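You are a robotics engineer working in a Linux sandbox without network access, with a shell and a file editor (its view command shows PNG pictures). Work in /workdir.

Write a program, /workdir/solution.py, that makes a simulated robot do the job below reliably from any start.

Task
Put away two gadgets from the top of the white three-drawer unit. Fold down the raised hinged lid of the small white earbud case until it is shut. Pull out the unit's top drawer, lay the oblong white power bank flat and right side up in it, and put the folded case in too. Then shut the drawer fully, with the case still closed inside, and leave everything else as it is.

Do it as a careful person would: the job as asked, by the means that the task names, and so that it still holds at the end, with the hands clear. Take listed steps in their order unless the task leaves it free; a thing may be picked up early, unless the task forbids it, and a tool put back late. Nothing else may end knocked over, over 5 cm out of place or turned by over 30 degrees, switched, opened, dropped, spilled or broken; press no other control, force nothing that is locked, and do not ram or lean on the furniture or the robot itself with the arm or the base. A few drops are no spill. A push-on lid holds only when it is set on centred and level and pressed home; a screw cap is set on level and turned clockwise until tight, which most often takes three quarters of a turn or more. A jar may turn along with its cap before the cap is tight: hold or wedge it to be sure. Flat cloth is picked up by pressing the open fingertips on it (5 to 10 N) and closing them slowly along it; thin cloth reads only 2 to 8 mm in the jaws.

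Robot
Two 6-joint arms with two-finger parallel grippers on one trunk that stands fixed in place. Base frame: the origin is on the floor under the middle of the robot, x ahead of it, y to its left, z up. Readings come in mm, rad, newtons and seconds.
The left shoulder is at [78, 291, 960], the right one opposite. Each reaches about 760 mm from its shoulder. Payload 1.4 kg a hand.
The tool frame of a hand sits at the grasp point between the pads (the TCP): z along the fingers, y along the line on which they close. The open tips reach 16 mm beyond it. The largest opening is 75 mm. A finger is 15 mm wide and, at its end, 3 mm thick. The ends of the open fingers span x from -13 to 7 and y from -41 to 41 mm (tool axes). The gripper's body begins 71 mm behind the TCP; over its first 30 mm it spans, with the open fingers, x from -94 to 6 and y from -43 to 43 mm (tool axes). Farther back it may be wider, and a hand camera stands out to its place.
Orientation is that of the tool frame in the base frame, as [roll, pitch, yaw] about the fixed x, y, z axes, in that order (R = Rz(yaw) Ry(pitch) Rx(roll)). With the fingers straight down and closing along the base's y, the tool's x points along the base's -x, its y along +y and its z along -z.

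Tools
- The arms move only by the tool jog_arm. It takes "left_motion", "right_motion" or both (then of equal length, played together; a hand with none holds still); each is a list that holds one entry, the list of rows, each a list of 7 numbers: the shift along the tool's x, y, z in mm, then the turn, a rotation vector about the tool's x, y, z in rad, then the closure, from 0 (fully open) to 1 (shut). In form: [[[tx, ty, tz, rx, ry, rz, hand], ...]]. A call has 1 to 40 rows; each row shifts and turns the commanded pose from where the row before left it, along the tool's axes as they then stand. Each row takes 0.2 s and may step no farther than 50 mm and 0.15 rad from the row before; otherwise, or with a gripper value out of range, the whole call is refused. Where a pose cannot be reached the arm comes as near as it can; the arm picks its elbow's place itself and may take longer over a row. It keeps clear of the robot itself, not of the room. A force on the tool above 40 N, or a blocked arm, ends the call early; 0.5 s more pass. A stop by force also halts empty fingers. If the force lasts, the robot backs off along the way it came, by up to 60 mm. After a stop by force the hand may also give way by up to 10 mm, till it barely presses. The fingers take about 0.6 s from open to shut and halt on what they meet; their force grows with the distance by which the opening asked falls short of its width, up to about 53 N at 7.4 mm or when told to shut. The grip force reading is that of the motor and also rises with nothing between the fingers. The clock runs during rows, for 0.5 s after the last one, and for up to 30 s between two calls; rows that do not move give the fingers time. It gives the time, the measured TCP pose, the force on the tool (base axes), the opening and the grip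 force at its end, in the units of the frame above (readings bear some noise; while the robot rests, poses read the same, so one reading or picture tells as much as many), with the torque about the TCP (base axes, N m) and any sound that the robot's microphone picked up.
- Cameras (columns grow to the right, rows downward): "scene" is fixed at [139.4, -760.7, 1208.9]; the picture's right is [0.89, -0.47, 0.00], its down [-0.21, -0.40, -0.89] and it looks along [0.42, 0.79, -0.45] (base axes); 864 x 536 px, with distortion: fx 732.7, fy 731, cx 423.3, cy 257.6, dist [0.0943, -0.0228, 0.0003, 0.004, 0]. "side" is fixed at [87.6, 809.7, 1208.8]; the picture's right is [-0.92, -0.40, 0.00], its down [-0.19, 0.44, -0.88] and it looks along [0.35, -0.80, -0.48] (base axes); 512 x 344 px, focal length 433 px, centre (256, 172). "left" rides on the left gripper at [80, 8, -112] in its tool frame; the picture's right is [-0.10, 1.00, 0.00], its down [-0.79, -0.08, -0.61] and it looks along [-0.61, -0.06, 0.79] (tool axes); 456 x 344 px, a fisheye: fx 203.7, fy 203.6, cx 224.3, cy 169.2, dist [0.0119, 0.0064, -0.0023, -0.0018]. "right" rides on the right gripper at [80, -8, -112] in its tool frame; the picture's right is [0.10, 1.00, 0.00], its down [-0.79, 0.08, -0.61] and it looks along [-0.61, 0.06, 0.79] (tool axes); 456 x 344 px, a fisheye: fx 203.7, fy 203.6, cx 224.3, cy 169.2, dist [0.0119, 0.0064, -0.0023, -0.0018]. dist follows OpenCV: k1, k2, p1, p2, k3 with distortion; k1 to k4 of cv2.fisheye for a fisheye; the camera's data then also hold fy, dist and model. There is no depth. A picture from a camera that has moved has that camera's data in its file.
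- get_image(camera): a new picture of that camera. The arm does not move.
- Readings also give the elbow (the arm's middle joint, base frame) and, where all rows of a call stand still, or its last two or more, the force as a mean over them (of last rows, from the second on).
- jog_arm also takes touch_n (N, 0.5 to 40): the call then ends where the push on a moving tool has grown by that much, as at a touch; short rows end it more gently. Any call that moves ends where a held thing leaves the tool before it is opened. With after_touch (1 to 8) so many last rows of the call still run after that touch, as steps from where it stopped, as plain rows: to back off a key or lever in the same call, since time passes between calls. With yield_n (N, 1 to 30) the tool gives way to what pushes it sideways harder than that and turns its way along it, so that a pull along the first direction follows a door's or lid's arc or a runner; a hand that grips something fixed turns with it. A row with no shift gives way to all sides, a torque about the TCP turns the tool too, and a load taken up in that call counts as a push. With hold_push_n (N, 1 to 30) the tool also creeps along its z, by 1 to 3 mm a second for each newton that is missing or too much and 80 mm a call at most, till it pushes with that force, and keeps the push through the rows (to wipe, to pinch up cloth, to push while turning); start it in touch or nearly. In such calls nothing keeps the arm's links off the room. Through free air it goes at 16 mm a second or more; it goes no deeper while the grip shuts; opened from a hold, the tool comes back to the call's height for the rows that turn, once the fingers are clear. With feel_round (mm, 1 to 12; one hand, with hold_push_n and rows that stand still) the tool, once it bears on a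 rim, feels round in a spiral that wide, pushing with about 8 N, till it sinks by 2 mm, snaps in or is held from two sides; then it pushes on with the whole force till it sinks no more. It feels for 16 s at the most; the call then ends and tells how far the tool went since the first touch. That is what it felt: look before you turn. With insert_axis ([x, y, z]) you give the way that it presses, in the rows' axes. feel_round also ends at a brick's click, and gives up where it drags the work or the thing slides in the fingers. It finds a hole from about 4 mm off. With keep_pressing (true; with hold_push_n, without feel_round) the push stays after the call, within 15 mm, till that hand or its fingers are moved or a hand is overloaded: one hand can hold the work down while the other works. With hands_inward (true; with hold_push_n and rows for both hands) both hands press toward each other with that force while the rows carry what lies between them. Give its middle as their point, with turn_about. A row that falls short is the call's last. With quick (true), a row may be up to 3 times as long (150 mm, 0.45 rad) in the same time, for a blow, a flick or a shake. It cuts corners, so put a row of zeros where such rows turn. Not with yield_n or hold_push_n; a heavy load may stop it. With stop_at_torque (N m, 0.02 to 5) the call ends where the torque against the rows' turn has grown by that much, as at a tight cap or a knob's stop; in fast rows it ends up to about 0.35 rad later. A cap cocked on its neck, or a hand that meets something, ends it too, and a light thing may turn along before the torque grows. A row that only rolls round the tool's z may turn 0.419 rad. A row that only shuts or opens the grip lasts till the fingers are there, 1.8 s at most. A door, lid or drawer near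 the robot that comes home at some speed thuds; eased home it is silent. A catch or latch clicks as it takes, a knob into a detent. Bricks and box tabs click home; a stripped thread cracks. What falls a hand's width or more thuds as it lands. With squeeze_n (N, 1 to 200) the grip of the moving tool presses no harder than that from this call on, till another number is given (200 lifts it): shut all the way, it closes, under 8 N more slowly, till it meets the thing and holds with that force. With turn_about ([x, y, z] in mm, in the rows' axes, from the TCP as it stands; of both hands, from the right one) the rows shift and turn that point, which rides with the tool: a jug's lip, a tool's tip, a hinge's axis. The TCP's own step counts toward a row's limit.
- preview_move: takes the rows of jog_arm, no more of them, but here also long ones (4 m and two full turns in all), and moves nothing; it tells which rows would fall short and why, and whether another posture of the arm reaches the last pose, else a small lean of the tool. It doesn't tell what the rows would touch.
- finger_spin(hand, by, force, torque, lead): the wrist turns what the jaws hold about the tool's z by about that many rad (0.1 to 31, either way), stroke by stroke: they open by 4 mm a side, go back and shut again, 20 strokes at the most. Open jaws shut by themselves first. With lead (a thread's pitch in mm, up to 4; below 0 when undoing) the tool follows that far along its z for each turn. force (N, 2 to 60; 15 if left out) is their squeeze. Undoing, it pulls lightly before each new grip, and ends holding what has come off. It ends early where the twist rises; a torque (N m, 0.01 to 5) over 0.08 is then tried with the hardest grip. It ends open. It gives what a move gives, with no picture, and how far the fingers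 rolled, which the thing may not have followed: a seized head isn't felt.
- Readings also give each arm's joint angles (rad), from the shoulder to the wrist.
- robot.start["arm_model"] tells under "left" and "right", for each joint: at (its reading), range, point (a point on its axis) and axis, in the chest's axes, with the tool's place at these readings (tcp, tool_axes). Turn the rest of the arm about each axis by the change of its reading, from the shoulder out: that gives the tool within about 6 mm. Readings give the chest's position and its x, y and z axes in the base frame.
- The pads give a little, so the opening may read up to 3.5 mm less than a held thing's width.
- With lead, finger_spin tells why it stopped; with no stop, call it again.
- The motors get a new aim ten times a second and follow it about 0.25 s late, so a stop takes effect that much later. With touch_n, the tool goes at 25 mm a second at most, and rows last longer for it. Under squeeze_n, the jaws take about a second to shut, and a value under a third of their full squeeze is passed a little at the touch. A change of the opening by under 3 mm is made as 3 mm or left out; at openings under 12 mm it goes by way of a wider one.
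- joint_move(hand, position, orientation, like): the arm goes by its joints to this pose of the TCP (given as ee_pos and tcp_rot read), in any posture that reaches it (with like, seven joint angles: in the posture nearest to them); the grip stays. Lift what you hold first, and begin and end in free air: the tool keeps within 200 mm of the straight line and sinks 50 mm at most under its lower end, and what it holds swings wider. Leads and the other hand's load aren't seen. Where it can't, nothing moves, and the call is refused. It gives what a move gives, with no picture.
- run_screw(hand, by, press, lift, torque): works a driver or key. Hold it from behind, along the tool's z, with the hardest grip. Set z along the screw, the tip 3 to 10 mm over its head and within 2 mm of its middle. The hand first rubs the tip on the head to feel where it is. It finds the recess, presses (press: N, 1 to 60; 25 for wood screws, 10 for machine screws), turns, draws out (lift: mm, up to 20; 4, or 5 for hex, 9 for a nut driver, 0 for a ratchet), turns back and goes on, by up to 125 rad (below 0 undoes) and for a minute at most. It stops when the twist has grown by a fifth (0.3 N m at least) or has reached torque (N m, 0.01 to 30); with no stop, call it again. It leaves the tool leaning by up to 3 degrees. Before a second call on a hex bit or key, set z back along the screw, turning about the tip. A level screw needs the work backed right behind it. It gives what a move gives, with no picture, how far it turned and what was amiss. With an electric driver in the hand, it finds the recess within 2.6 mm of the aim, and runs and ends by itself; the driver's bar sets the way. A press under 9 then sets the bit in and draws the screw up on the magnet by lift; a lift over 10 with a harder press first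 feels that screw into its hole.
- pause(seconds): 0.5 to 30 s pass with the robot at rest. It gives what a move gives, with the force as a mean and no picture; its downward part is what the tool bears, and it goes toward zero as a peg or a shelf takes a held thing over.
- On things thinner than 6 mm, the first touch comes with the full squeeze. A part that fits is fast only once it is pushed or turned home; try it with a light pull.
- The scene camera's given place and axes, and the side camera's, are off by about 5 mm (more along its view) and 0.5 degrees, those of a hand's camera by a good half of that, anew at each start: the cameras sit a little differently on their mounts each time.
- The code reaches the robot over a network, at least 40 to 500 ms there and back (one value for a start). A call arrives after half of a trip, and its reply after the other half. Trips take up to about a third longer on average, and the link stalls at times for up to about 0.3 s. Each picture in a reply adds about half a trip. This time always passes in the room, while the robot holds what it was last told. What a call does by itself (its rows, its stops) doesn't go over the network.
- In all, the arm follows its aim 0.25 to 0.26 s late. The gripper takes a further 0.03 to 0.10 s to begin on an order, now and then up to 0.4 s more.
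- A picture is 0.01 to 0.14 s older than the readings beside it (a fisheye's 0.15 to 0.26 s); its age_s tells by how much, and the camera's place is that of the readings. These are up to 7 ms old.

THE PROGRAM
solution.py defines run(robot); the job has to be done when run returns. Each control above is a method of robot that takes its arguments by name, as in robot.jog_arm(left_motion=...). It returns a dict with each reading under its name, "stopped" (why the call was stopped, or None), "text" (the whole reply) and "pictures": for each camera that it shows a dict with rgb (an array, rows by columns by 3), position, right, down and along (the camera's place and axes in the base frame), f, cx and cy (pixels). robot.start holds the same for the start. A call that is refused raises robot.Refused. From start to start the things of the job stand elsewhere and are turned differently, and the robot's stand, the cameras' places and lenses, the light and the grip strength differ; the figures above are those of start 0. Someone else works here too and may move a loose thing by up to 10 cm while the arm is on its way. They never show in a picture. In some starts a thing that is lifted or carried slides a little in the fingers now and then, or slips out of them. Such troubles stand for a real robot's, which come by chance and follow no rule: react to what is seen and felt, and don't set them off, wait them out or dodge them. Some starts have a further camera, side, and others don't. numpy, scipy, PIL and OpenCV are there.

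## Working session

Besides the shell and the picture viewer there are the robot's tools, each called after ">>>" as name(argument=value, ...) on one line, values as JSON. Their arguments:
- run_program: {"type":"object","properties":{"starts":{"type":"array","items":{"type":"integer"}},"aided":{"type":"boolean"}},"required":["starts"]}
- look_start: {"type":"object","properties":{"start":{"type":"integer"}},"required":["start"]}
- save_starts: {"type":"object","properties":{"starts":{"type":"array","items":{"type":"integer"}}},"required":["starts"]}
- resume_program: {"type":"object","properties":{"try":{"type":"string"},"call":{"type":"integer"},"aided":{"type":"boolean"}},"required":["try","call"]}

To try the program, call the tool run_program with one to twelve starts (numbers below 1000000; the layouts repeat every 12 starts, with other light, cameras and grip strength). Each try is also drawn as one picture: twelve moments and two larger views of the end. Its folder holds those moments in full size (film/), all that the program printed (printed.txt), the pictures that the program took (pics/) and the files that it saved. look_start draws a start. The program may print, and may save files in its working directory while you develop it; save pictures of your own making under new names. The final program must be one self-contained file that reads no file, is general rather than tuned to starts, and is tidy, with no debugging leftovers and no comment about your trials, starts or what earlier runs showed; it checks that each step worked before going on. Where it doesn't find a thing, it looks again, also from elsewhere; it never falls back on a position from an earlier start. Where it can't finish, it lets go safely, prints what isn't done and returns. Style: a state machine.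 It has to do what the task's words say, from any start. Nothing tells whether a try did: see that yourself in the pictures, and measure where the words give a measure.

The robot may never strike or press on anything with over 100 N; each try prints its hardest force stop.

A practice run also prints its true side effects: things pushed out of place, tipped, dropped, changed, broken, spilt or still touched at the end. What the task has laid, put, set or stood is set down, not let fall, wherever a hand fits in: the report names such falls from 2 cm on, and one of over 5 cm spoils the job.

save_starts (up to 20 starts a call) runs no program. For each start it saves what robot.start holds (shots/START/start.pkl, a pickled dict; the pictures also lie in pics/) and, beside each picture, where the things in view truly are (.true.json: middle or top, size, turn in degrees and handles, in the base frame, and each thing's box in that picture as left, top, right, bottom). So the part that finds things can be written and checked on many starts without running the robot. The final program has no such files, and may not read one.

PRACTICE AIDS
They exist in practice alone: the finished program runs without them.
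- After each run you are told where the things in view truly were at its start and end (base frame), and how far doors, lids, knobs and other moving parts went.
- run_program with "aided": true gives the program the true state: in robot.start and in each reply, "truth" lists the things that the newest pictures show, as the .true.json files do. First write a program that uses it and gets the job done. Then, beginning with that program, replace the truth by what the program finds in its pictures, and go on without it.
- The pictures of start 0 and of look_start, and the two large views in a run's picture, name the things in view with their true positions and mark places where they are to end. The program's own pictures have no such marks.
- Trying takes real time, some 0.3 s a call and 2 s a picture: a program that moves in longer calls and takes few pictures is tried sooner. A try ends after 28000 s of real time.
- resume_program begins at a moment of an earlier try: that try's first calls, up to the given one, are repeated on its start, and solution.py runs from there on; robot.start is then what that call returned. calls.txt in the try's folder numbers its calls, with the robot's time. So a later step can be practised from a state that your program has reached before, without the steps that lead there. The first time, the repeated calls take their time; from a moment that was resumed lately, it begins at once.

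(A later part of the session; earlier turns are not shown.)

>>> run_program(starts=[50,51,52,53,54,55,56,57,58,59,60,61])

```text
start 50: the program ran to its end; ended at 325 s after 158 calls; force stops 0; side effects: none; picture: runs/025_start50/film.png
truly, at the start (base frame, mm): earbud case lid middle [619.0, -40.0, 741.0], turned to 100.0 degrees (shut 0.0, open 100.0); white unit top drawer middle [625.0, 31.0, 531.0], slid to 12.0 (shut 0.0, open 240.0); white power bank middle [600.0, 80.0, 707.0], turned -90.0 degrees; white unit top drawer top [688.0, 35.0, 464.0], turned -87.0 degrees; earbud case middle [590.0, -40.0, 709.0], turned -90.0 degrees; microphone arm lower link middle [671.0, -211.0, 990.0], turned to -0.0 degrees (shut -10.0, open 25.0); microphone arm swivel middle [665.0, -209.0, 788.0], turned to 0.0 degrees (shut -50.0, open 35.0)
truly, at the end (base frame, mm): earbud case lid middle [667.0, 58.0, 485.0], turned to -0.0 degrees (shut 0.0, open 100.0); white unit top drawer middle [637.0, 32.0, 531.0], slid to 0.3 (shut 0.0, open 240.0); white power bank middle [659.0, -66.0, 471.0], turned -73.0 degrees; white unit top drawer top [700.0, 36.0, 464.0], turned -87.0 degrees; earbud case middle [667.0, 58.0, 473.0], turned -11.0 degrees; microphone arm lower link middle [671.0, -211.0, 990.0], turned to -0.0 degrees (shut -10.0, open 25.0); microphone arm swivel middle [665.0, -209.0, 788.0], turned to 0.0 degrees (shut -50.0, open 35.0); headphone plug middle [734.0, -426.0, 765.0], turned -88.0 degrees
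truly, parts that move: earbud case lid turns from 0 (shut) to 100 (open) degrees: 100 at the start, -0 to 100 on the way, -0 at the end; white unit top drawer slides from 0 (shut) to 240 (open) mm: 12 at the start, -0 to 200.9 on the way, 0.3 at the end; microphone arm lower link turns from -10 (shut) to 25 (open) degrees: -0 at the start, -0 to -0 on the way, -0 at the end; microphone arm swivel turns from -50 (shut) to 35 (open) degrees: 0 at the start, 0 to 0 on the way, 0 at the end; audio interface mute key slides from 0 (shut) to 2 (open) mm: -0 at the start, -0 to -0 on the way, -0 at the end; audio interface mono key slides from 0 (shut) to 2 (open) mm: -0 at the start, -0 to -0 on the way, -0 at the end; audio interface pad slides from 0 (shut) to 2 (open) mm: -0 at the start, -0 to -0 on the way, -0 at the end; audio interface monitor knob turns from 0 (shut) to 270 (open) degrees: 180 at the start, 180 to 180 on the way, 180 at the end

start 51: the program ran to its end; ended at 362 s after 157 calls; force stops 0; side effects: none; picture: runs/025_start51/film.png
truly, at the start (base frame, mm): earbud case lid middle [619.0, -40.0, 741.0], turned to 100.0 degrees (shut 0.0, open 100.0); white unit top drawer middle [625.0, 31.0, 531.0], slid to 12.0 (shut 0.0, open 240.0); white power bank middle [600.0, 80.0, 707.0], turned -90.0 degrees; white unit top drawer top [688.0, 35.0, 464.0], turned -86.0 degrees; earbud case middle [590.0, -40.0, 709.0], turned -90.0 degrees; microphone arm lower link middle [671.0, -210.0, 990.0], turned to 0.1 degrees (shut -10.0, open 25.0); microphone arm swivel middle [665.0, -209.0, 788.0], turned to -0.0 degrees (shut -50.0, open 35.0); microphone cable middle [363.0, -268.0, 1264.0]; white gaming headset middle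 [735.0, -98.0, 783.0], turned -90.0 degrees; microphone cable to the interface middle [772.0, -243.0, 758.0]; headphone plug middle [734.0, -426.0, 765.0], turned -88.0 degrees
truly, at the end (base frame, mm): earbud case lid middle [669.0, 52.0, 485.0], turned to -0.0 degrees (shut 0.0, open 100.0); white unit top drawer middle [637.0, 32.0, 531.0], slid to -0.0 (shut 0.0, open 240.0); white unit top drawer top [700.0, 36.0, 464.0], turned -86.0 degrees; earbud case middle [669.0, 52.0, 473.0], turned -11.0 degrees; microphone cable middle [363.0, -268.0, 1264.0]; microphone arm swivel middle [665.0, -209.0, 788.0], turned to -0.0 degrees (shut -50.0, open 35.0); microphone arm lower link middle [672.0, -210.0, 990.0], turned to 0.1 degrees (shut -10.0, open 25.0); headphone plug middle [734.0, -426.0, 765.0], turned -88.0 degrees
truly, parts that move: earbud case lid turns from 0 (shut) to 100 (open) degrees: 100 at the start, -0 to 100 on the way, -0 at the end; white unit top drawer slides from 0 (shut) to 240 (open) mm: 12 at the start, -0 to 214.8 on the way, -0 at the end; microphone arm lower link turns from -10 (shut) to 25 (open) degrees: 0.1 at the start, 0.1 to 0.1 on the way, 0.1 at the end; microphone arm swivel turns from -50 (shut) to 35 (open) degrees: -0 at the start, -0 to -0 on the way, -0 at the end; audio interface monitor knob turns from 0 (shut) to 270 (open) degrees: 180 at the start, 180 to 180 on the way, 180 at the end; audio interface gain knob turns from 0 (shut) to 270 (open) degrees: 0 at the start, 0 to 0 on the way, 0 at the end; white unit middle drawer slides from 0 (shut) to 240 (open) mm: 0 at the start, 0 to 0 on the way, 0 at the end; white unit bottom drawer slides from 0 (shut) to 240 (open) mm: 0 at the start, 0 to 0 on the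 way, 0 at the end

start 52: the program ran to its end; ended at 316 s after 157 calls; force stops 0; side effects: none; picture: runs/025_start52/film.png
truly, at the start (base frame, mm): earbud case lid middle [619.0, -40.0, 741.0], turned to 100.0 degrees (shut 0.0, open 100.0); white unit top drawer middle [625.0, 31.0, 531.0], slid to 12.0 (shut 0.0, open 240.0); white power bank middle [600.0, 80.0, 707.0], turned -90.0 degrees; white unit top drawer top [688.0, 35.0, 464.0], turned -87.0 degrees; earbud case middle [590.0, -40.0, 709.0], turned -90.0 degrees; microphone arm lower link middle [671.0, -211.0, 990.0], turned to -0.0 degrees (shut -10.0, open 25.0); microphone arm swivel middle [665.0, -209.0, 788.0], turned to 0.0 degrees (shut -50.0, open 35.0)
truly, at the end (base frame, mm): earbud case lid middle [657.0, 60.0, 485.0], turned to -0.0 degrees (shut 0.0, open 100.0); white unit top drawer middle [637.0, 32.0, 531.0], slid to -0.0 (shut 0.0, open 240.0); white power bank middle [654.0, -64.0, 471.0], turned -73.0 degrees; white unit top drawer top [700.0, 36.0, 464.0], turned -87.0 degrees; earbud case middle [657.0, 60.0, 473.0], turned -11.0 degrees; microphone arm swivel middle [665.0, -209.0, 788.0], turned to 0.0 degrees (shut -50.0, open 35.0); microphone arm lower link middle [671.0, -211.0, 990.0], turned to -0.0 degrees (shut -10.0, open 25.0); headphone plug middle [734.0, -426.0, 765.0], turned -88.0 degrees
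truly, parts that move: earbud case lid turns from 0 (shut) to 100 (open) degrees: 100 at the start, -0 to 100 on the way, -0 at the end; white unit top drawer slides from 0 (shut) to 240 (open) mm: 12 at the start, -0 to 211 on the way, -0 at the end; microphone arm lower link turns from -10 (shut) to 25 (open) degrees: -0 at the start, -0 to -0 on the way, -0 at the end; microphone arm swivel turns from -50 (shut) to 35 (open) degrees: 0 at the start, 0 to 0 on the way, 0 at the end; audio interface dim key slides from 0 (shut) to 2 (open) mm: -0 at the start, -0 to -0 on the way, -0 at the end; audio interface low cut key slides from 0 (shut) to 2 (open) mm: -0 at the start, -0 to -0 on the way, -0 at the end; audio interface mute key slides from 0 (shut) to 2 (open) mm: -0 at the start, -0 to -0 on the way, -0 at the end; audio interface phantom key slides from 0 (shut) to 2 (open) mm: -0 at the start, -0 to -0 on the way, -0 at the end

start 53: the program ran to its end; ended at 429 s after 213 calls; force stops 0; side effects: none; picture: runs/025_start53/film.png
truly, at the start (base frame, mm): earbud case lid middle [569.0, -40.0, 741.0], turned to 100.0 degrees (shut 0.0, open 100.0); white unit top drawer middle [575.0, 31.0, 531.0], slid to 12.0 (shut 0.0, open 240.0); white power bank middle [550.0, 80.0, 707.0], turned -90.0 degrees; earbud case middle [540.0, -40.0, 709.0], turned -90.0 degrees; microphone arm swivel middle [615.0, -209.0, 788.0], turned to -0.0 degrees (shut -50.0, open 35.0); microphone arm lower link middle [634.0, -210.0, 989.0], turned to 3.6 degrees (shut -10.0, open 25.0); microphone cable to the interface middle [722.0, -243.0, 758.0]; white gaming headset middle [685.0, -99.0, 783.0], turned -90.0 degrees; headphone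 plug middle [684.0, -426.0, 765.0], turned -88.0 degrees; audio interface monitor knob middle [734.0, -406.0, 797.0], turned to 180.0 degrees (shut 0.0, open 270.0); microphone cable middle [345.0, -264.0, 1281.0]; audio interface middle [769.0, -365.0, 781.0], turned -88.0 degrees; audio interface gain knob middle [792.0, -404.0, 811.0], turned to 0.0 degrees (shut 0.0, open 270.0)
truly, at the end (base frame, mm): earbud case lid middle [608.0, 59.0, 485.0], turned to -0.0 degrees (shut 0.0, open 100.0); white unit top drawer middle [587.0, 32.0, 531.0], slid to -0.0 (shut 0.0, open 240.0); white power bank middle [609.0, -65.0, 471.0], turned -86.0 degrees; white unit top drawer top [650.0, 36.0, 464.0], turned -87.0 degrees; earbud case middle [608.0, 59.0, 473.0], turned -11.0 degrees; microphone arm swivel middle [615.0, -209.0, 788.0], turned to -0.1 degrees (shut -50.0, open 35.0); microphone arm lower link middle [634.0, -210.0, 989.0], turned to 3.7 degrees (shut -10.0, open 25.0); headphone plug middle [684.0, -426.0, 765.0], turned -88.0 degrees; microphone cable middle [343.0, -266.0, 1281.0]; audio interface monitor knob middle [734.0, -406.0, 797.0], turned to 180.0 degrees (shut 0.0, open 270.0); microphone cable to the interface middle [722.0, -243.0, 758.0]
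truly, parts that move: earbud case lid turns from 0 (shut) to 100 (open) degrees: 100 at the start, -0 to 100 on the way, -0 at the end; white unit top drawer slides from 0 (shut) to 240 (open) mm: 12 at the start, -0 to 227.6 on the way, -0 at the end; microphone arm swivel turns from -50 (shut) to 35 (open) degrees: -0 at the start, -0.1 to -0 on the way, -0.1 at the end; microphone arm lower link turns from -10 (shut) to 25 (open) degrees: 3.6 at the start, 3.6 to 3.7 on the way, 3.7 at the end; audio interface monitor knob turns from 0 (shut) to 270 (open) degrees: 180 at the start, 180 to 180 on the way, 180 at the end; audio interface gain knob turns from 0 (shut) to 270 (open) degrees: 0 at the start, 0 to 0 on the way, 0 at the end; white unit middle drawer slides from 0 (shut) to 240 (open) mm: 0 at the start, 0 to 0 on the way, 0 at the end; audio interface mono key slides from 0 (shut) to 2 (open) mm: -0 at the start, -0 to -0 on the way, -0 at the end

start 54: the program ran to its end; ended at 318 s after 156 calls; force stops 0; side effects: none; picture: runs/025_start54/film.png
truly, at the start (base frame, mm): earbud case lid middle [619.0, -40.0, 741.0], turned to 100.0 degrees (shut 0.0, open 100.0); white unit top drawer middle [625.0, 31.0, 531.0], slid to 12.0 (shut 0.0, open 240.0); white power bank middle [600.0, 80.0, 707.0], turned -90.0 degrees; white unit top drawer top [688.0, 35.0, 464.0], turned -87.0 degrees; earbud case middle [590.0, -40.0, 709.0], turned -90.0 degrees; microphone cable middle [362.0, -268.0, 1264.0]; microphone arm lower link middle [671.0, -211.0, 990.0], turned to -0.0 degrees (shut -10.0, open 25.0); microphone arm swivel middle [665.0, -209.0, 788.0], turned to 0.0 degrees (shut -50.0, open 35.0)
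truly, at the end (base frame, mm): earbud case lid middle [667.0, 55.0, 485.0], turned to -0.0 degrees (shut 0.0, open 100.0); white unit top drawer middle [637.0, 32.0, 531.0], slid to -0.0 (shut 0.0, open 240.0); white power bank middle [663.0, -62.0, 471.0], turned -71.0 degrees; white unit top drawer top [700.0, 36.0, 464.0], turned -87.0 degrees; earbud case middle [667.0, 55.0, 473.0], turned -10.0 degrees; microphone cable middle [362.0, -268.0, 1264.0]; microphone arm swivel middle [665.0, -209.0, 788.0], turned to 0.0 degrees (shut -50.0, open 35.0); microphone arm lower link middle [671.0, -211.0, 990.0], turned to -0.0 degrees (shut -10.0, open 25.0); headphone plug middle [734.0, -426.0, 765.0], turned -88.0 degrees
truly, parts that move: earbud case lid turns from 0 (shut) to 100 (open) degrees: 100 at the start, -0 to 100 on the way, -0 at the end; white unit top drawer slides from 0 (shut) to 240 (open) mm: 12 at the start, -0 to 206.8 on the way, -0 at the end; microphone arm lower link turns from -10 (shut) to 25 (open) degrees: -0 at the start, -0 to -0 on the way, -0 at the end; microphone arm swivel turns from -50 (shut) to 35 (open) degrees: 0 at the start, 0 to 0 on the way, 0 at the end; audio interface dim key slides from 0 (shut) to 2 (open) mm: -0 at the start, -0 to -0 on the way, -0 at the end; audio interface low cut key slides from 0 (shut) to 2 (open) mm: -0 at the start, -0 to -0 on the way, -0 at the end; audio interface mute key slides from 0 (shut) to 2 (open) mm: -0 at the start, -0 to -0 on the way, -0 at the end; audio interface phantom key slides from 0 (shut) to 2 (open) mm: -0 at the start, -0 to -0 on the way, -0 at the end

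start 55: the program ran to its end; ended at 332 s after 159 calls; force stops 0; side effects: none; picture: runs/025_start55/film.png
truly, at the start (base frame, mm): earbud case lid middle [619.0, -40.0, 741.0], turned to 100.0 degrees (shut 0.0, open 100.0); white unit top drawer middle [625.0, 31.0, 531.0], slid to 12.0 (shut 0.0, open 240.0); white power bank middle [600.0, 80.0, 707.0], turned -90.0 degrees; white unit top drawer top [688.0, 35.0, 464.0], turned -87.0 degrees; earbud case middle [590.0, -40.0, 709.0], turned -90.0 degrees; microphone arm lower link middle [671.0, -211.0, 990.0], turned to -0.0 degrees (shut -10.0, open 25.0); microphone arm swivel middle [665.0, -209.0, 788.0], turned to 0.0 degrees (shut -50.0, open 35.0)
truly, at the end (base frame, mm): earbud case lid middle [656.0, 77.0, 485.0], turned to -0.0 degrees (shut 0.0, open 100.0); white unit top drawer middle [637.0, 32.0, 531.0], slid to -0.0 (shut 0.0, open 240.0); white power bank middle [656.0, -57.0, 471.0], turned -71.0 degrees; white unit top drawer top [700.0, 36.0, 464.0], turned -87.0 degrees; microphone arm swivel middle [665.0, -209.0, 788.0], turned to 0.0 degrees (shut -50.0, open 35.0); microphone arm lower link middle [671.0, -211.0, 990.0], turned to -0.0 degrees (shut -10.0, open 25.0); headphone plug middle [734.0, -426.0, 765.0], turned -88.0 degrees
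truly, parts that move: earbud case lid turns from 0 (shut) to 100 (open) degrees: 100 at the start, -0 to 100 on the way, -0 at the end; white unit top drawer slides from 0 (shut) to 240 (open) mm: 12 at the start, -0 to 214.7 on the way, -0 at the end; microphone arm lower link turns from -10 (shut) to 25 (open) degrees: -0 at the start, -0 to -0 on the way, -0 at the end; microphone arm swivel turns from -50 (shut) to 35 (open) degrees: 0 at the start, 0 to 0 on the way, 0 at the end; audio interface dim key slides from 0 (shut) to 2 (open) mm: -0 at the start, -0 to -0 on the way, -0 at the end; audio interface low cut key slides from 0 (shut) to 2 (open) mm: -0 at the start, -0 to -0 on the way, -0 at the end; audio interface mute key slides from 0 (shut) to 2 (open) mm: -0 at the start, -0 to -0 on the way, -0 at the end; audio interface phantom key slides from 0 (shut) to 2 (open) mm: -0 at the start, -0 to -0 on the way, -0 at the end

start 56: the program ran to its end; ended at 325 s after 156 calls; force stops 0; side effects: none; picture: runs/025_start56/film.png
truly, at the start (base frame, mm): earbud case lid middle [619.0, -40.0, 741.0], turned to 100.0 degrees (shut 0.0, open 100.0); white unit top drawer middle [625.0, 31.0, 531.0], slid to 12.0 (shut 0.0, open 240.0); white power bank middle [600.0, 80.0, 707.0], turned -90.0 degrees; white unit top drawer top [688.0, 35.0, 464.0], turned -87.0 degrees; earbud case middle [590.0, -40.0, 709.0], turned -90.0 degrees; microphone cable middle [362.0, -268.0, 1264.0]; microphone arm lower link middle [671.0, -211.0, 990.0], turned to -0.0 degrees (shut -10.0, open 25.0); microphone arm swivel middle [665.0, -209.0, 788.0], turned to 0.0 degrees (shut -50.0, open 35.0)
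truly, at the end (base frame, mm): earbud case lid middle [666.0, 54.0, 485.0], turned to -0.0 degrees (shut 0.0, open 100.0); white unit top drawer middle [637.0, 32.0, 531.0], slid to -0.0 (shut 0.0, open 240.0); white power bank middle [657.0, -63.0, 471.0], turned -72.0 degrees; white unit top drawer top [700.0, 36.0, 464.0], turned -87.0 degrees; earbud case middle [666.0, 54.0, 473.0], turned -11.0 degrees; microphone cable middle [362.0, -268.0, 1264.0]; microphone arm swivel middle [665.0, -209.0, 788.0], turned to 0.0 degrees (shut -50.0, open 35.0); microphone arm lower link middle [671.0, -211.0, 990.0], turned to -0.0 degrees (shut -10.0, open 25.0); headphone plug middle [734.0, -426.0, 765.0], turned -88.0 degrees
truly, parts that move: earbud case lid turns from 0 (shut) to 100 (open) degrees: 100 at the start, -0 to 100 on the way, -0 at the end; white unit top drawer slides from 0 (shut) to 240 (open) mm: 12 at the start, -0 to 212 on the way, -0 at the end; microphone arm lower link turns from -10 (shut) to 25 (open) degrees: -0 at the start, -0 to -0 on the way, -0 at the end; microphone arm swivel turns from -50 (shut) to 35 (open) degrees: 0 at the start, 0 to 0 on the way, 0 at the end; audio interface monitor knob turns from 0 (shut) to 270 (open) degrees: 180 at the start, 180 to 180 on the way, 180 at the end; audio interface gain knob turns from 0 (shut) to 270 (open) degrees: 0 at the start, 0 to 0 on the way, 0 at the end; white unit middle drawer slides from 0 (shut) to 240 (open) mm: 0 at the start, 0 to 0 on the way, 0 at the end; white unit bottom drawer slides from 0 (shut) to 240 (open) mm: 0 at the start, 0 to 0 on the way, 0 at the end

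start 57: the program ran to its end; ended at 363 s after 158 calls; force stops 0; side effects: none; picture: runs/025_start57/film.png
truly, at the start (base frame, mm): earbud case lid middle [619.0, -40.0, 741.0], turned to 100.0 degrees (shut 0.0, open 100.0); white unit top drawer middle [625.0, 31.0, 531.0], slid to 12.0 (shut 0.0, open 240.0); white power bank middle [600.0, 80.0, 707.0], turned -90.0 degrees; white unit top drawer top [688.0, 35.0, 464.0], turned -86.0 degrees; earbud case middle [590.0, -40.0, 709.0], turned -90.0 degrees; microphone arm lower link middle [679.0, -210.0, 990.0], turned to 2.3 degrees (shut -10.0, open 25.0); microphone arm swivel middle [665.0, -209.0, 788.0], turned to 0.0 degrees (shut -50.0, open 35.0); white gaming headset middle [735.0, -98.0, 783.0], turned -90.0 degrees; audio interface dim key middle [772.0, -307.0, 788.0], slid to -0.0 (shut 0.0, open 2.0); microphone cable to the interface middle [772.0, -243.0, 758.0]; audio interface mute key middle [773.0, -340.0, 788.0], slid to -0.0 (shut 0.0, open 2.0); headphone plug middle [734.0, -426.0, 765.0], turned -88.0 degrees
truly, at the end (base frame, mm): earbud case lid middle [662.0, 51.0, 485.0], turned to -0.0 degrees (shut 0.0, open 100.0); white unit top drawer middle [637.0, 32.0, 531.0], slid to -0.0 (shut 0.0, open 240.0); white power bank middle [652.0, -63.0, 471.0], turned -72.0 degrees; white unit top drawer top [700.0, 36.0, 464.0], turned -86.0 degrees; earbud case middle [662.0, 51.0, 473.0], turned -11.0 degrees; microphone arm swivel middle [665.0, -209.0, 788.0], turned to 0.0 degrees (shut -50.0, open 35.0); microphone arm lower link middle [679.0, -210.0, 990.0], turned to 2.3 degrees (shut -10.0, open 25.0); headphone plug middle [734.0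, -426.0, 765.0], turned -88.0 degrees
truly, parts that move: earbud case lid turns from 0 (shut) to 100 (open) degrees: 100 at the start, -0 to 100 on the way, -0 at the end; white unit top drawer slides from 0 (shut) to 240 (open) mm: 12 at the start, -0 to 203.1 on the way, -0 at the end; microphone arm lower link turns from -10 (shut) to 25 (open) degrees: 2.3 at the start, 2.3 to 2.3 on the way, 2.3 at the end; microphone arm swivel turns from -50 (shut) to 35 (open) degrees: 0 at the start, 0 to 0 on the way, 0 at the end; audio interface dim key slides from 0 (shut) to 2 (open) mm: -0 at the start, -0 to -0 on the way, -0 at the end; audio interface mute key slides from 0 (shut) to 2 (open) mm: -0 at the start, -0 to -0 on the way, -0 at the end; audio interface low cut key slides from 0 (shut) to 2 (open) mm: -0 at the start, -0 to -0 on the way, -0 at the end; audio interface monitor knob turns from 0 (shut) to 270 (open) degrees: 180 at the start, 180 to 180 on the way, 180 at the end

start 58: the program ran to its end; ended at 322 s after 157 calls; force stops 0; side effects: none; picture: runs/025_start58/film.png
truly, at the start (base frame, mm): earbud case lid middle [619.0, -40.0, 741.0], turned to 100.0 degrees (shut 0.0, open 100.0); white unit top drawer middle [625.0, 31.0, 531.0], slid to 12.0 (shut 0.0, open 240.0); white power bank middle [600.0, 80.0, 707.0], turned -90.0 degrees; white unit top drawer top [688.0, 35.0, 464.0], turned -87.0 degrees; earbud case middle [590.0, -40.0, 709.0], turned -90.0 degrees; microphone arm lower link middle [671.0, -211.0, 990.0], turned to -0.0 degrees (shut -10.0, open 25.0); microphone arm swivel middle [665.0, -209.0, 788.0], turned to 0.0 degrees (shut -50.0, open 35.0)
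truly, at the end (base frame, mm): earbud case lid middle [674.0, 57.0, 485.0], turned to -0.0 degrees (shut 0.0, open 100.0); white unit top drawer middle [637.0, 32.0, 531.0], slid to -0.0 (shut 0.0, open 240.0); white power bank middle [667.0, -64.0, 471.0], turned -73.0 degrees; white unit top drawer top [700.0, 36.0, 464.0], turned -87.0 degrees; earbud case middle [674.0, 57.0, 473.0], turned -13.0 degrees; microphone arm lower link middle [671.0, -211.0, 990.0], turned to -0.0 degrees (shut -10.0, open 25.0); microphone arm swivel middle [665.0, -209.0, 788.0], turned to 0.0 degrees (shut -50.0, open 35.0); headphone plug middle [734.0, -426.0, 765.0], turned -88.0 degrees
truly, parts that move: earbud case lid turns from 0 (shut) to 100 (open) degrees: 100 at the start, -0 to 100 on the way, -0 at the end; white unit top drawer slides from 0 (shut) to 240 (open) mm: 12 at the start, -0 to 214.4 on the way, -0 at the end; microphone arm lower link turns from -10 (shut) to 25 (open) degrees: -0 at the start, -0 to -0 on the way, -0 at the end; microphone arm swivel turns from -50 (shut) to 35 (open) degrees: 0 at the start, 0 to 0 on the way, 0 at the end; audio interface dim key slides from 0 (shut) to 2 (open) mm: -0 at the start, -0 to -0 on the way, -0 at the end; audio interface low cut key slides from 0 (shut) to 2 (open) mm: -0 at the start, -0 to -0 on the way, -0 at the end; audio interface mute key slides from 0 (shut) to 2 (open) mm: -0 at the start, -0 to -0 on the way, -0 at the end; audio interface phantom key slides from 0 (shut) to 2 (open) mm: -0 at the start, -0 to -0 on the way, -0 at the end

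start 59: the program ran to its end; ended at 351 s after 170 calls; force stops 0; side effects: none; picture: runs/025_start59/film.png
truly, at the start (base frame, mm): earbud case lid middle [619.0, -40.0, 741.0], turned to 100.0 degrees (shut 0.0, open 100.0); white unit top drawer middle [625.0, 31.0, 531.0], slid to 12.0 (shut 0.0, open 240.0); white power bank middle [600.0, 80.0, 707.0], turned -90.0 degrees; white unit top drawer top [688.0, 35.0, 464.0], turned -87.0 degrees; earbud case middle [590.0, -40.0, 709.0], turned -90.0 degrees; microphone arm lower link middle [671.0, -211.0, 990.0], turned to -0.0 degrees (shut -10.0, open 25.0); microphone arm swivel middle [665.0, -209.0, 788.0], turned to 0.0 degrees (shut -50.0, open 35.0); microphone cable middle [362.0, -268.0, 1264.0]; white gaming headset middle [735.0, -99.0, 783.0], turned -90.0 degrees; microphone cable to the interface middle [772.0, -243.0, 758.0]
truly, at the end (base frame, mm): earbud case lid middle [654.0, 55.0, 485.0], turned to -0.0 degrees (shut 0.0, open 100.0); white unit top drawer middle [637.0, 32.0, 531.0], slid to -0.0 (shut 0.0, open 240.0); white power bank middle [668.0, -68.0, 471.0], turned -73.0 degrees; white unit top drawer top [700.0, 36.0, 464.0], turned -87.0 degrees; earbud case middle [654.0, 55.0, 473.0], turned -11.0 degrees; microphone cable middle [362.0, -268.0, 1264.0]; microphone arm swivel middle [665.0, -209.0, 788.0], turned to 0.0 degrees (shut -50.0, open 35.0); microphone arm lower link middle [671.0, -211.0, 990.0], turned to -0.0 degrees (shut -10.0, open 25.0); headphone plug middle [734.0, -426.0, 765.0], turned -88.0 degrees
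truly, parts that move: earbud case lid turns from 0 (shut) to 100 (open) degrees: 100 at the start, -0 to 100 on the way, -0 at the end; white unit top drawer slides from 0 (shut) to 240 (open) mm: 12 at the start, -0 to 215.8 on the way, -0 at the end; microphone arm lower link turns from -10 (shut) to 25 (open) degrees: -0 at the start, -0 to -0 on the way, -0 at the end; microphone arm swivel turns from -50 (shut) to 35 (open) degrees: 0 at the start, 0 to 0 on the way, 0 at the end; audio interface monitor knob turns from 0 (shut) to 270 (open) degrees: 180 at the start, 180 to 180 on the way, 180 at the end; audio interface gain knob turns from 0 (shut) to 270 (open) degrees: 0 at the start, 0 to 0 on the way, 0 at the end; white unit middle drawer slides from 0 (shut) to 240 (open) mm: 0 at the start, 0 to 0 on the way, 0 at the end; white unit bottom drawer slides from 0 (shut) to 240 (open) mm: 0 at the start, 0 to 0 on the way, 0 at the end

start 60: the program ran to its end; ended at 333 s after 160 calls; force stops 0; side effects: none; picture: runs/025_start60/film.png
truly, at the start (base frame, mm): earbud case lid middle [619.0, -40.0, 741.0], turned to 100.0 degrees (shut 0.0, open 100.0); white unit top drawer middle [625.0, 31.0, 531.0], slid to 12.0 (shut 0.0, open 240.0); white power bank middle [600.0, 80.0, 707.0], turned -90.0 degrees; white unit top drawer top [688.0, 35.0, 464.0], turned -87.0 degrees; earbud case middle [590.0, -40.0, 709.0], turned -90.0 degrees; microphone arm lower link middle [671.0, -211.0, 990.0], turned to -0.0 degrees (shut -10.0, open 25.0); microphone arm swivel middle [665.0, -209.0, 788.0], turned to 0.0 degrees (shut -50.0, open 35.0); white gaming headset middle [735.0, -99.0, 783.0], turned -90.0 degrees
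truly, at the end (base frame, mm): earbud case lid middle [657.0, 73.0, 485.0], turned to -0.0 degrees (shut 0.0, open 100.0); white unit top drawer middle [637.0, 32.0, 531.0], slid to -0.0 (shut 0.0, open 240.0); white power bank middle [657.0, -59.0, 471.0], turned -74.0 degrees; white unit top drawer top [700.0, 36.0, 464.0], turned -87.0 degrees; earbud case middle [657.0, 73.0, 473.0], turned -11.0 degrees; microphone arm swivel middle [665.0, -209.0, 788.0], turned to 0.0 degrees (shut -50.0, open 35.0); microphone arm lower link middle [671.0, -211.0, 990.0], turned to -0.0 degrees (shut -10.0, open 25.0); headphone plug middle [734.0, -426.0, 765.0], turned -88.0 degrees
truly, parts that move: earbud case lid turns from 0 (shut) to 100 (open) degrees: 100 at the start, -0 to 100 on the way, -0 at the end; white unit top drawer slides from 0 (shut) to 240 (open) mm: 12 at the start, -0 to 217.5 on the way, -0 at the end; microphone arm lower link turns from -10 (shut) to 25 (open) degrees: -0 at the start, -0 to -0 on the way, -0 at the end; microphone arm swivel turns from -50 (shut) to 35 (open) degrees: 0 at the start, 0 to 0 on the way, 0 at the end; audio interface low cut key slides from 0 (shut) to 2 (open) mm: -0 at the start, -0 to -0 on the way, -0 at the end; audio interface mute key slides from 0 (shut) to 2 (open) mm: -0 at the start, -0 to -0 on the way, -0 at the end; audio interface mono key slides from 0 (shut) to 2 (open) mm: -0 at the start, -0 to -0 on the way, -0 at the end; audio interface monitor knob turns from 0 (shut) to 270 (open) degrees: 180 at the start, 180 to 180 on the way, 180 at the end

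start 61: the program ran to its end; ended at 404 s after 188 calls; force stops 0; side effects: none; picture: runs/025_start61/film.png
truly, at the start (base frame, mm): earbud case lid middle [619.0, 10.0, 741.0], turned to 100.0 degrees (shut 0.0, open 100.0); white unit top drawer middle [625.0, 81.0, 531.0], slid to 12.0 (shut 0.0, open 240.0); white power bank middle [600.0, 130.0, 707.0], turned -90.0 degrees; white unit top drawer top [688.0, 85.0, 464.0], turned -87.0 degrees; earbud case middle [590.0, 10.0, 709.0], turned -90.0 degrees; microphone arm lower link middle [672.0, -160.0, 990.0], turned to 0.2 degrees (shut -10.0, open 25.0); microphone arm swivel middle [665.0, -159.0, 788.0], turned to -0.0 degrees (shut -50.0, open 35.0); microphone cable middle [364.0, -218.0, 1265.0]; white gaming headset middle [735.0, -49.0, 783.0], turned -90.0 degrees; microphone cable to the interface middle [772.0, -193.0, 758.0]; audio interface dim key middle [772.0, -257.0, 788.0], slid to -0.0 (shut 0.0, open 2.0)
truly, at the end (base frame, mm): white unit top drawer middle [637.0, 82.0, 531.0], slid to 0.3 (shut 0.0, open 240.0); white power bank middle [669.0, -16.0, 471.0], turned -72.0 degrees; white unit top drawer top [700.0, 86.0, 464.0], turned -87.0 degrees; earbud case middle [701.0, 87.0, 478.0], turned 29.0 degrees; microphone cable middle [364.0, -218.0, 1265.0]; microphone arm lower link middle [672.0, -160.0, 990.0], turned to 0.2 degrees (shut -10.0, open 25.0); microphone arm swivel middle [665.0, -159.0, 788.0], turned to -0.0 degrees (shut -50.0, open 35.0); headphone plug middle [734.0, -376.0, 765.0], turned -88.0 degrees
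truly, parts that move: earbud case lid turns from 0 (shut) to 100 (open) degrees: 100 at the start, -0 to 100 on the way, -0 at the end; white unit top drawer slides from 0 (shut) to 240 (open) mm: 12 at the start, -0 to 214.8 on the way, 0.3 at the end; microphone arm lower link turns from -10 (shut) to 25 (open) degrees: 0.2 at the start, 0.2 to 0.2 on the way, 0.2 at the end; microphone arm swivel turns from -50 (shut) to 35 (open) degrees: -0 at the start, -0 to -0 on the way, -0 at the end; audio interface dim key slides from 0 (shut) to 2 (open) mm: -0 at the start, -0 to -0 on the way, -0 at the end; audio interface low cut key slides from 0 (shut) to 2 (open) mm: -0 at the start, -0 to -0 on the way, -0 at the end; audio interface phantom key slides from 0 (shut) to 2 (open) mm: -0 at the start, -0 to -0 on the way, -0 at the end; audio interface monitor knob turns from 0 (shut) to 270 (open) degrees: 180 at the start, 180 to 180 on the way, 180 at the end
LAY: the left arm was stopped: stopped in row 11 (left hand): the held thing left the tool; the commanded pose is now the measured one
```

```bash
cd /workdir; sed -n '/^PICK/,$p' runs/025_start61/log.txt | cut -c1-170 | tail -62; cat runs/025_start61/printed.txt | head; echo; grep -h '>>>' runs/025_start53/log.txt runs/025_start59/log.txt
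```

```text
SURVEY #84 t=181.0
 look#87 left share 0.87 n 106 d [-0.3 -2.5  1.9] [ 0.2 -0.4  0.3] slide 213.5 true None
   seen bank 58/2 [ -90.2 -100.7  463.9] 13 0 true
   seen case 57/4 [ 45.  -69.7 700.7] -4 0 true
PICK #89 t=185.8
  plan left [ 41.9 -69.5 719.2] yaw -4 lean 35 cant -0 -> [-107.6    3.   482.4] yaw -75 lean 35 cant 0
 look#92 left share 0.78 n 87 d [ 0.2  2.1 -0.6] [-0.3  0.2 -0.1] slide 213.5 true None
   seen case 24/0 [ 45.2 -69.8 700.4] -4 0 true
 look#96 left share 0.82 n 75 d [ 0.3  0.4 -0.2] [-0.1  0.1 -0.1] slide 213.5 true None
   seen case 23/0 [ 45.6 -70.3 700.2] -4 0 true
  entered #97 t=205.9 miss [-1.3  0.7  0.2] F [-4.6, 2.8, 0.8] op 74.7 q3 0.91
  gripped #98 t=207.6 [ 50.9 -71.6 703. ] F [-1.4, 1.0, 1.0] op 59.5 q3 0.90
LAY #98 t=207.6
 look#101 left share 0.77 n 76 d [-0.9 -0.4 -0. ] [ 0.2 -0.   0.1] slide 213.5 true None
   held [ 44.1 -69.1 738.6] -5 op 59.5 true
   !! 102 214.8 thud stopped in row 11 (left hand): the held thing left the tool; the commanded pose is now the measured one
>>> LAY: the left arm was stopped: stopped in row 11 (left hand): the held thing left the tool; the commanded pose is now the measured one
RECOVER #102 t=214.8
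SURVEY #106 t=220.4
 look#109 left share 0.98 n 91 d [ 1.4 -2.6  1.2] [ 0.2 -0.4 -0. ] slide 213.3 true None
   seen bank 58/0 [-90.6 -99.5 464.1] 14 0 true
   UNSEEN case 0/0 [ 19.1 -61.3 700.5] 0 0 true
   seen case 42/7 [-44.6 -35.3 463.7] -47 0 true
PICK #111 t=223.8
DRAW_NEAR #111 t=223.8
  plan left [-69.7   3.3 480.9] yaw -47 lean 45 cant 0 -> [-69.7   3.3 480.9] yaw -47 lean 45 cant 0
  drag right [-28.8 -63.9 493.9] yaw -60 lean 20 cant 30 way [-22.   35.3   0. ] end [-66.6   0. ] -47
 look#118 right share 1.00 n 22 d [0. 0. 0.] [ 0.  0. -0.] slide 213.3 true None
   seen case 20/0 [-40.1 -35.8 462.6] -50 0 true
  gripped #119 t=264.0 [-48.2 -62.6 537.4] F [-1.3, -0.9, 2.7] op 0.0 q3 1.37
  entered #120 t=267.3 miss [0.2 0.8 0.4] F [-3.5, -2.1, 4.6] op 0.0 q3 0.96
SURVEY #124 t=279.5
 look#127 right share 0.83 n 101 d [-0.3 -1.5  0.2] [ 0.1 -0.1 -0. ] slide 213.0 true None
   seen bank 55/2 [-90.8 -99.3 463.9] 14 0 true
   seen case 39/0 [-57.7  -3.4 463.5] -66 0 true
PICK #129 t=284.8
  plan left [-63.2   6.6 480.6] yaw -60 lean 45 cant -0 -> [-63.2   6.6 480.6] yaw -60 lean 45 cant -0
 look#136 left share 0.54 n 24 d [0. 0. 0.] [ 0. -0.  0.] slide 213.0 true None
   seen case 21/0 [-60.1  -8.6 463.8] -65 0 true
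 look#140 left share 0.09 n 18 d [-0.2 -0.3  0.1] [ 0.1 -0.  -0. ] slide 213.0 true None
   seen case 16/0 [-60.2  -9.8 463.5] -66 0 true
  entered #141 t=316.3 miss [ 0.9 -0.   0.4] F [-2.1, 0.7, 4.4] op 75.0 q3 1.42
  gripped #142 t=318.2 [-60.8  -8.1 467.1] F [-0.6, 0.5, 2.7] op 60.6 q3 1.42
LAY #142 t=318.2
 look#145 left share 0.00 n 11 d [0. 0. 0.] [-0.  0. -0.] slide 213.0 true None
   held [-65.5  -7.4 482.8] -60 op 60.6 true
  pressed True #148 t=327.1 [-56.6  -3.  467. ] F [-4.0, 2.7, 10.2] op 60.5 q3 1.41
SURVEY #153 t=336.7
 look#156 left share 0.97 n 86 d [ 0.1  0.4 -0.3] [-0.2 -0.1 -0.2] slide 213.4 true None
   seen bank 63/1 [ -90.4 -100.7  464.1] 14 0 true
   seen case 36/0 [-51.9   1.7 463.7] -63 0 true
SHUT_DRAWER #158 t=341.1
  plan left [-249.    10.   584.6] yaw -90 lean -10 cant 15 -> [-35.6  10.  584.6] yaw -90 lean -10 cant 20 0
 look#162 left share 0.90 n 71 d [ 3.7 -0.8 -0.8] [-0.2  0.2  0.1] slide 214.5 true None
 look#166 left share 0.94 n 48 d [ 0.1 -0.4  0.3] [ 0.  -0.  -0.1] slide 215.0 true None
  entered #167 t=362.5 miss [-0.6 -1.4  1.5] F [-2.7, 0.8, 3.5] op 24.0 q3 1.79
  gripped #168 t=364.6 [-246.    14.3  570.9] F [-0.9, 0.9, 4.1] op 9.8 q3 1.78
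  pressed True #176 t=381.0 [-28.6  16.7 569.1] F [-10.5, 1.4, 6.7] op 9.6 q3 0.85
 look#182 left share 0.68 n 131 d [-0.9  2.6 -0.8] [ 0.1 -0.1 -0. ] slide 1.0 true None
SURVEY #182 t=388.5
 look#186 left share 0.90 n 220 d [ 1.3 -2.   2.7] [ 0.  -0.   0.1] slide 0.7 true None
FINISH #186 t=397.4
LAY: the left arm was stopped: stopped in row 11 (left hand): the held thing left the tool; the commanded pose is now the measured one
```

View /workdir/runs/025_start61/film.png

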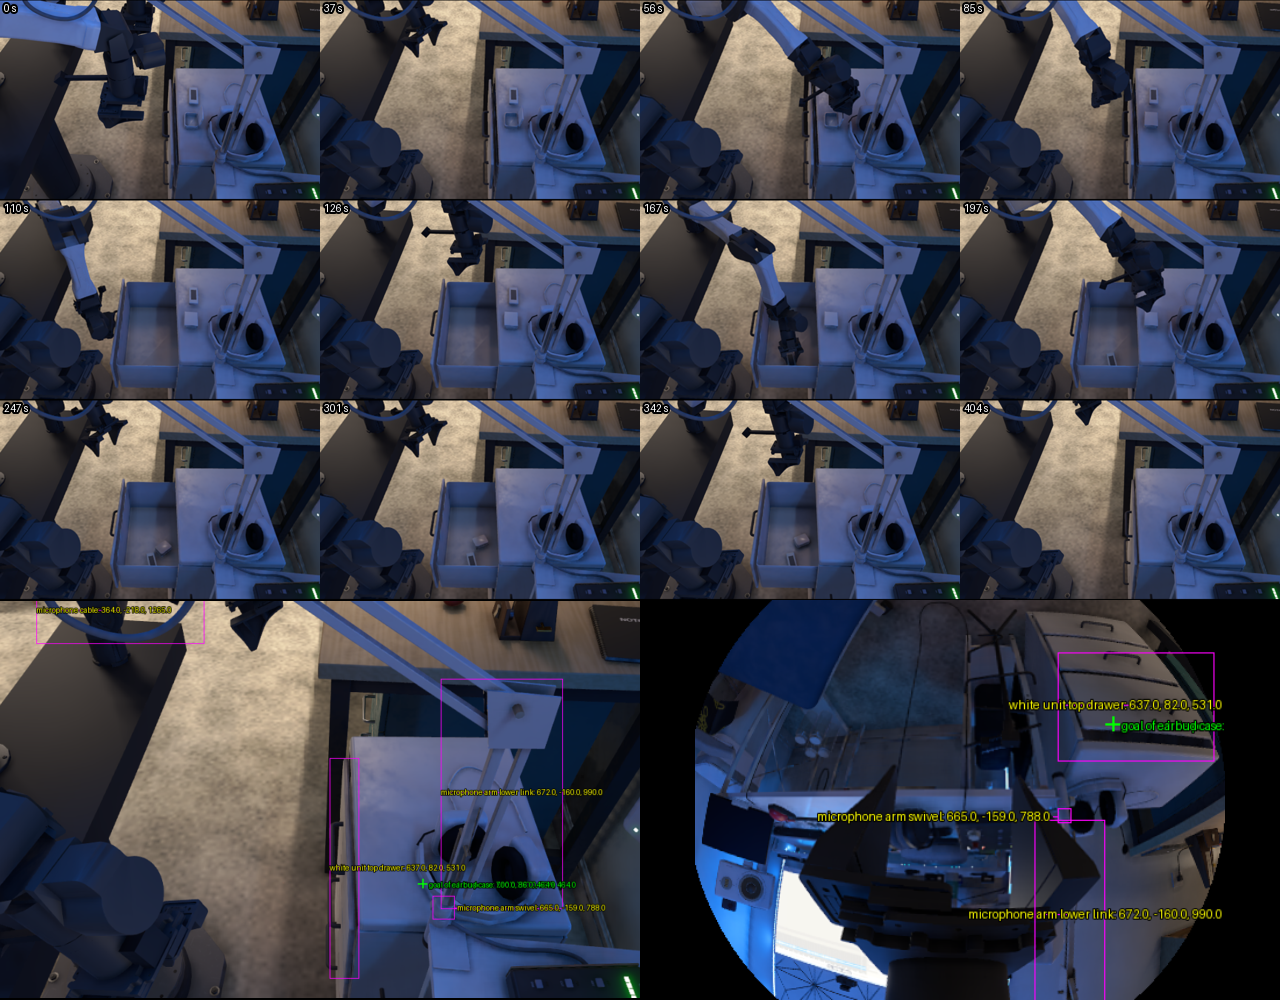

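```bash
cd /workdir; ls runs/024_start11 | head -20; cat dev/t_show3.py; for s in 11 14 15 16; do echo == $s; grep -n "INJECT\|>>>\|!!" runs/024_start$s/log.txt | cut -c1-160 | head -14; done
```

```text
calls.txt
film
film.png
log.pkl
log.txt
pics
printed.txt
solution.py
exec(open('/workdir/dev/vis.py').read())
ims=[]
for a in sys.argv[1:]:
    run,c=a.split(':'); D=load(run)
    for w in D['views']:
        if w['call']==int(c) and 'mount' in w:
            v=mkview(w); M=[]
            lid=w['truth'].get('earbud case lid',{}).get('now',0)
            for n,E in (('white power bank',BANK_EDGES),('earbud case',open_case_edges(rad(lid)) if lid>10 else SHUT_CASE_EDGES)):
                if n in w['truth']: M.append(placed(E,tframe(D,w,n)))
            im=draw(v,M,unit_boxes(w['slide']),k=2.6); h,ww=im.shape[:2]; ims.append(im[int(.12*h):int(.8*h),int(.22*ww):int(.78*ww)])
montage(ims,2)
== 11
2:   !! 1 4.3 thud None
14:   !! 16 40.9 thud None
44:   !! 70 152.5 thud stopped in row 9 (left hand): the held thing left the tool; the commanded pose is now the measured one
45:>>> LAY: the left arm was stopped: stopped in row 9 (left hand): the held thing left the tool; the commanded pose is now the measured one
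72:>>> SURVEY: the power bank is nowhere to be seen
99:>>> SURVEY: the power bank is nowhere to be seen
101:>>> Not done: laying the power bank in the drawer, laying the earbud case in the drawer, shutting the drawer fully.
== 14
2:   !! 1 4.3 thud None
16:   !! 21 56.2 thud None
49:INJECT drop power bank 0.92 [-95.5 -82.  736.2]
50:   !! 83 189.1 thud None
53:>>> LAY: the power bank has slipped out of the fingers
87:INJECT drop earbud case 0.39 [-18.9 -28.7 726.3]
88:   !! 140 298.4 thud None
91:>>> LAY: the earbud case has slipped out of the fingers
119:>>> SURVEY: the earbud case is nowhere to be seen
127:>>> FOLD_LID: no arm can reach behind the lid
140:>>> FOLD_LID: no arm can reach behind the lid
150:>>> FOLD_LID: the earbud case is not where it was
163:>>> FOLD_LID: the earbud case is not where it was
197:>>> Not done: folding the lid shut, laying the earbud case in the drawer, shutting the drawer fully.
== 15
2:   !! 1 4.4 thud None
14:   !! 17 46.9 thud None
47:INJECT drop power bank 0.35 [  0.8  -2.5 731.7]
48:   !! 77 183.0 thud None
51:>>> LAY: the power bank has slipped out of the fingers
78:>>> SURVEY: the power bank is nowhere to be seen
105:>>> SURVEY: the power bank is nowhere to be seen
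107:>>> Not done: laying the power bank in the drawer, laying the earbud case in the drawer, shutting the drawer fully.
== 16
2:   !! 1 4.5 thud None
14:   !! 16 38.5 thud None
44:INJECT drop power bank 0.53 [-29.4 -27.8 731.4]
45:   !! 73 150.3 thud None
48:>>> LAY: the power bank has slipped out of the fingers
75:>>> SURVEY: the power bank is nowhere to be seen
102:>>> SURVEY: the power bank is nowhere to be seen
104:>>> Not done: laying the power bank in the drawer, laying the earbud case in the drawer, shutting the drawer fully.
```

```bash
cd /workdir; sed -n '/^PICK/,$p' runs/024_start14/log.txt | cut -c1-150 | sed -n 8,50p; cat dev/core.py dev/vis.py
```

```text
  gripped #77 t=178.9 [ 65.7  40.7 705.6] F [-10.4, 2.7, 3.7] op 34.3 q3 0.73
LAY #77 t=178.9
 look#81 left share 0.76 n 72 d [-0.8 -0.3  0.3] [ 0.   0.  -0.2] slide 212.8 true 212.5
   held [ 59.4  45.3 734.1] 15 op 34.3 true [ 60.8  46.4 731. ] 14 2 
INJECT drop power bank 0.92 [-95.5 -82.  736.2]
   !! 83 189.1 thud None
  gripped #85 t=192.5 [-93.9 -83.9 738.8] F [1.8, 0.5, 0.4] op 0.0 q3 1.47
 look#88 left share 0.53 n 43 d [ 2.8  0.5 -1. ] [0.  0.1 0.3] slide 213.2 true 212.5
>>> LAY: the power bank has slipped out of the fingers
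RECOVER #88 t=195.4
SURVEY #92 t=201.2
 look#95 left share 0.95 n 75 d [ 0.1 -2.9  1. ] [ 0.2 -0.2  0.2] slide 211.0 true 212.5
   UNSEEN bank 0/0 [ 36.6  20.8 700.1] 88 0 true [-92.1 -78.4 464. ] 14 0 
   seen bank 61/5 [-92.4 -78.8 463.3] 15 0 true [-92.1 -78.4 464. ] 14 0 
   seen case 56/3 [ 46.9 -70.3 699.7] -4 0 true [ 45.8 -68.8 700. ] -4 0 -0.0
PICK #97 t=205.8
  plan left [-94.1 -75.3 481.1] yaw -69 lean 40 cant 0 -> [-94.1 -75.3 481.1] yaw -69 lean 40 cant 0
 look#101 left share 0.91 n 11 d [0. 0. 0.] [-0. -0. -0.] slide 211.0 true 212.5
   seen bank 24/0 [-97.  -84.6 463.4] 14 0 true [-92.1 -78.4 464. ] 14 0 
 look#105 left share 0.00 n 6 d [-0.7  0.6 -1. ] [ 0.   0.1 -0. ] slide 211.0 true 212.5
   seen bank 23/0 [-97.1 -85.2 463.3] 14 0 true [-92.1 -78.4 464. ] 14 0 
  entered #106 t=230.7 miss [-0.6  0.1  0.5] F [-4.3, 4.5, 4.9] op 62.9 q3 0.90
  gripped #107 t=232.7 [-96.7 -90.4 467.6] F [0.1, 1.1, 2.8] op 34.7 q3 0.90
LAY #107 t=232.7
 look#110 left share 0.00 n 5 d [-0.9  0.3 -0.5] [0.  0.1 0. ] slide 211.0 true 212.3
   held [-99.  -86.8 487.3] 19 op 34.7 true [-95.1 -78.3 486. ] 18 0 
  pressed True #113 t=240.9 [-88.6 -84.8 467.9] F [-4.5, 3.5, 6.4] op 34.7 q3 0.89
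SURVEY #118 t=250.3
 look#121 left share 0.96 n 84 d [ 0.7 -0.2  0.8] [-0.  -0.2 -0.2] slide 211.1 true 212.3
   seen bank 61/0 [-88.3 -74.5 463.8] 20 0 true [-87.8 -74.7 464. ] 20 0 
   seen case 53/0 [ 46.9 -70.7 699.6] -4 0 true [ 45.8 -68.8 700. ] -4 0 -0.0
PICK #123 t=254.9
  plan right [ 43.1 -70.5 717.4] yaw -4 lean 40 cant 0 -> [-94.5  36.3 481.8] yaw 75 lean 40 cant 0
 look#129 right share 0.85 n 72 d [-1.7  0.6  0.6] [-0.3 -0.  -0.1] slide 211.1 true 212.3
   seen case 22/0 [ 46.2 -69.6 699.8] -4 0 true [ 45.8 -68.8 700. ] -4 0 -0.0
 look#133 right share 0.80 n 80 d [ 0.9 -0.5  0.7] [ 0.4  0.1 -0.1] slide 211.1 true 212.3
   seen case 12/0 [ 43.9 -67.6 700.7] -4 0 true [ 45.8 -68.8 700. ] -4 0 -0.0
  entered #134 t=288.7 miss [-1.6  1.8  0.6] F [-4.5, -3.8, 1.5] op 75.1 q3 1.09
  gripped #135 t=290.4 [ 48.3 -66.1 705.3] F [-2.1, -1.3, 1.7] op 59.5 q3 1.09
LAY #135 t=290.4
 look#138 right share 0.72 n 58 d [ 0.   0.8 -0.7] [-0. -0. -0.] slide 211.1 true 212.3
   held [ 36.6 -68.  730.6] -4 op 59.5 true [ 36.8 -68.3 728. ] -4 2 0.0
INJECT drop earbud case 0.39 [-18.9 -28.7 726.3]
import sys,time,glob,pickle,os; sys.path.insert(0,'/workdir/dev')
from lib import start,gam
for _f in sorted(glob.glob('/workdir/src/*.py')): exec(compile(open(_f).read(),_f,'exec'))
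np.set_printoptions(precision=1,suppress=True,linewidth=170)
class Fake:
    def __init__(s,st): s.start=st
def true_unit(i): return pose([539.3-50*(i%12==5),25.7+50*(i%12==1),0],about(Z,rad(3.5)))
def describe(T):
    R=T[:3,:3]; y=R[:,1]; yaw=np.arctan2(-y[0],y[1]); z=about(Z,-yaw)@R[:,2]
    return f'{T[:3,3]} yaw {np.degrees(yaw):.0f} lean {np.degrees(np.arcsin(z[0])):.0f} cant {np.degrees(np.arcsin(y[2])):.0f}'
exec(open('/workdir/dev/core.py').read())
def load(run):
    return pickle.load(open(sorted(glob.glob(f'/workdir/runs/{run}*/log.pkl'))[0],'rb'))
def mkview(w):
    v=View(w['lens']); v.pose=w['pose']
    if 'mount' in w: v.blank_gripper(w['mount'],w['opening'])
    return v
def tframe(D,w,name):
    o=w['truth'][name]; return inverse(D['U'])@pose([*o['centre'][:2],o['foot_top_z'][0]],about(Z,rad(o['yaw']+90)))
def draw(v,models,blocks=(),k=2,crop=True):
    im=cv2.resize(gam(np.ascontiguousarray(v.lens['rgb'][...,::-1])),None,fx=k,fy=k,interpolation=cv2.INTER_CUBIC)
    for M in models:
        px,dk,sh=v.trace(M,blocks)
        if not sh.any(): continue
        px,dk=px[sh],dk[sh]; off,w=v.seek(px,dk,M[sh,SIGN]==0,3)
        for p,d,o,ww in zip(px,dk,off,w):
            c=(0,255,0) if ww>.3 and abs(o)<1.1 else (0,200,255) if ww>.3 else (0,0,255)
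            cv2.circle(im,tuple(np.round((p+.5)*k-.5).astype(int)),1,c,-1)
    if v.fisheye: im=im[::-1,::-1][int(50*k):,int(10*k):int(446*k)]
    return np.ascontiguousarray(im)
def montage(ims,cols,out='/workdir/view/a.png'):
    h=max(i.shape[0] for i in ims); w=max(i.shape[1] for i in ims)
    ims=[np.pad(i,((0,h-i.shape[0]),(0,w-i.shape[1]),(0,0))) for i in ims]
    while len(ims)%cols: ims.append(ims[0]*0)
    cv2.imwrite(out,np.vstack([np.hstack(ims[i:i+cols]) for i in range(0,len(ims),cols)]))
```

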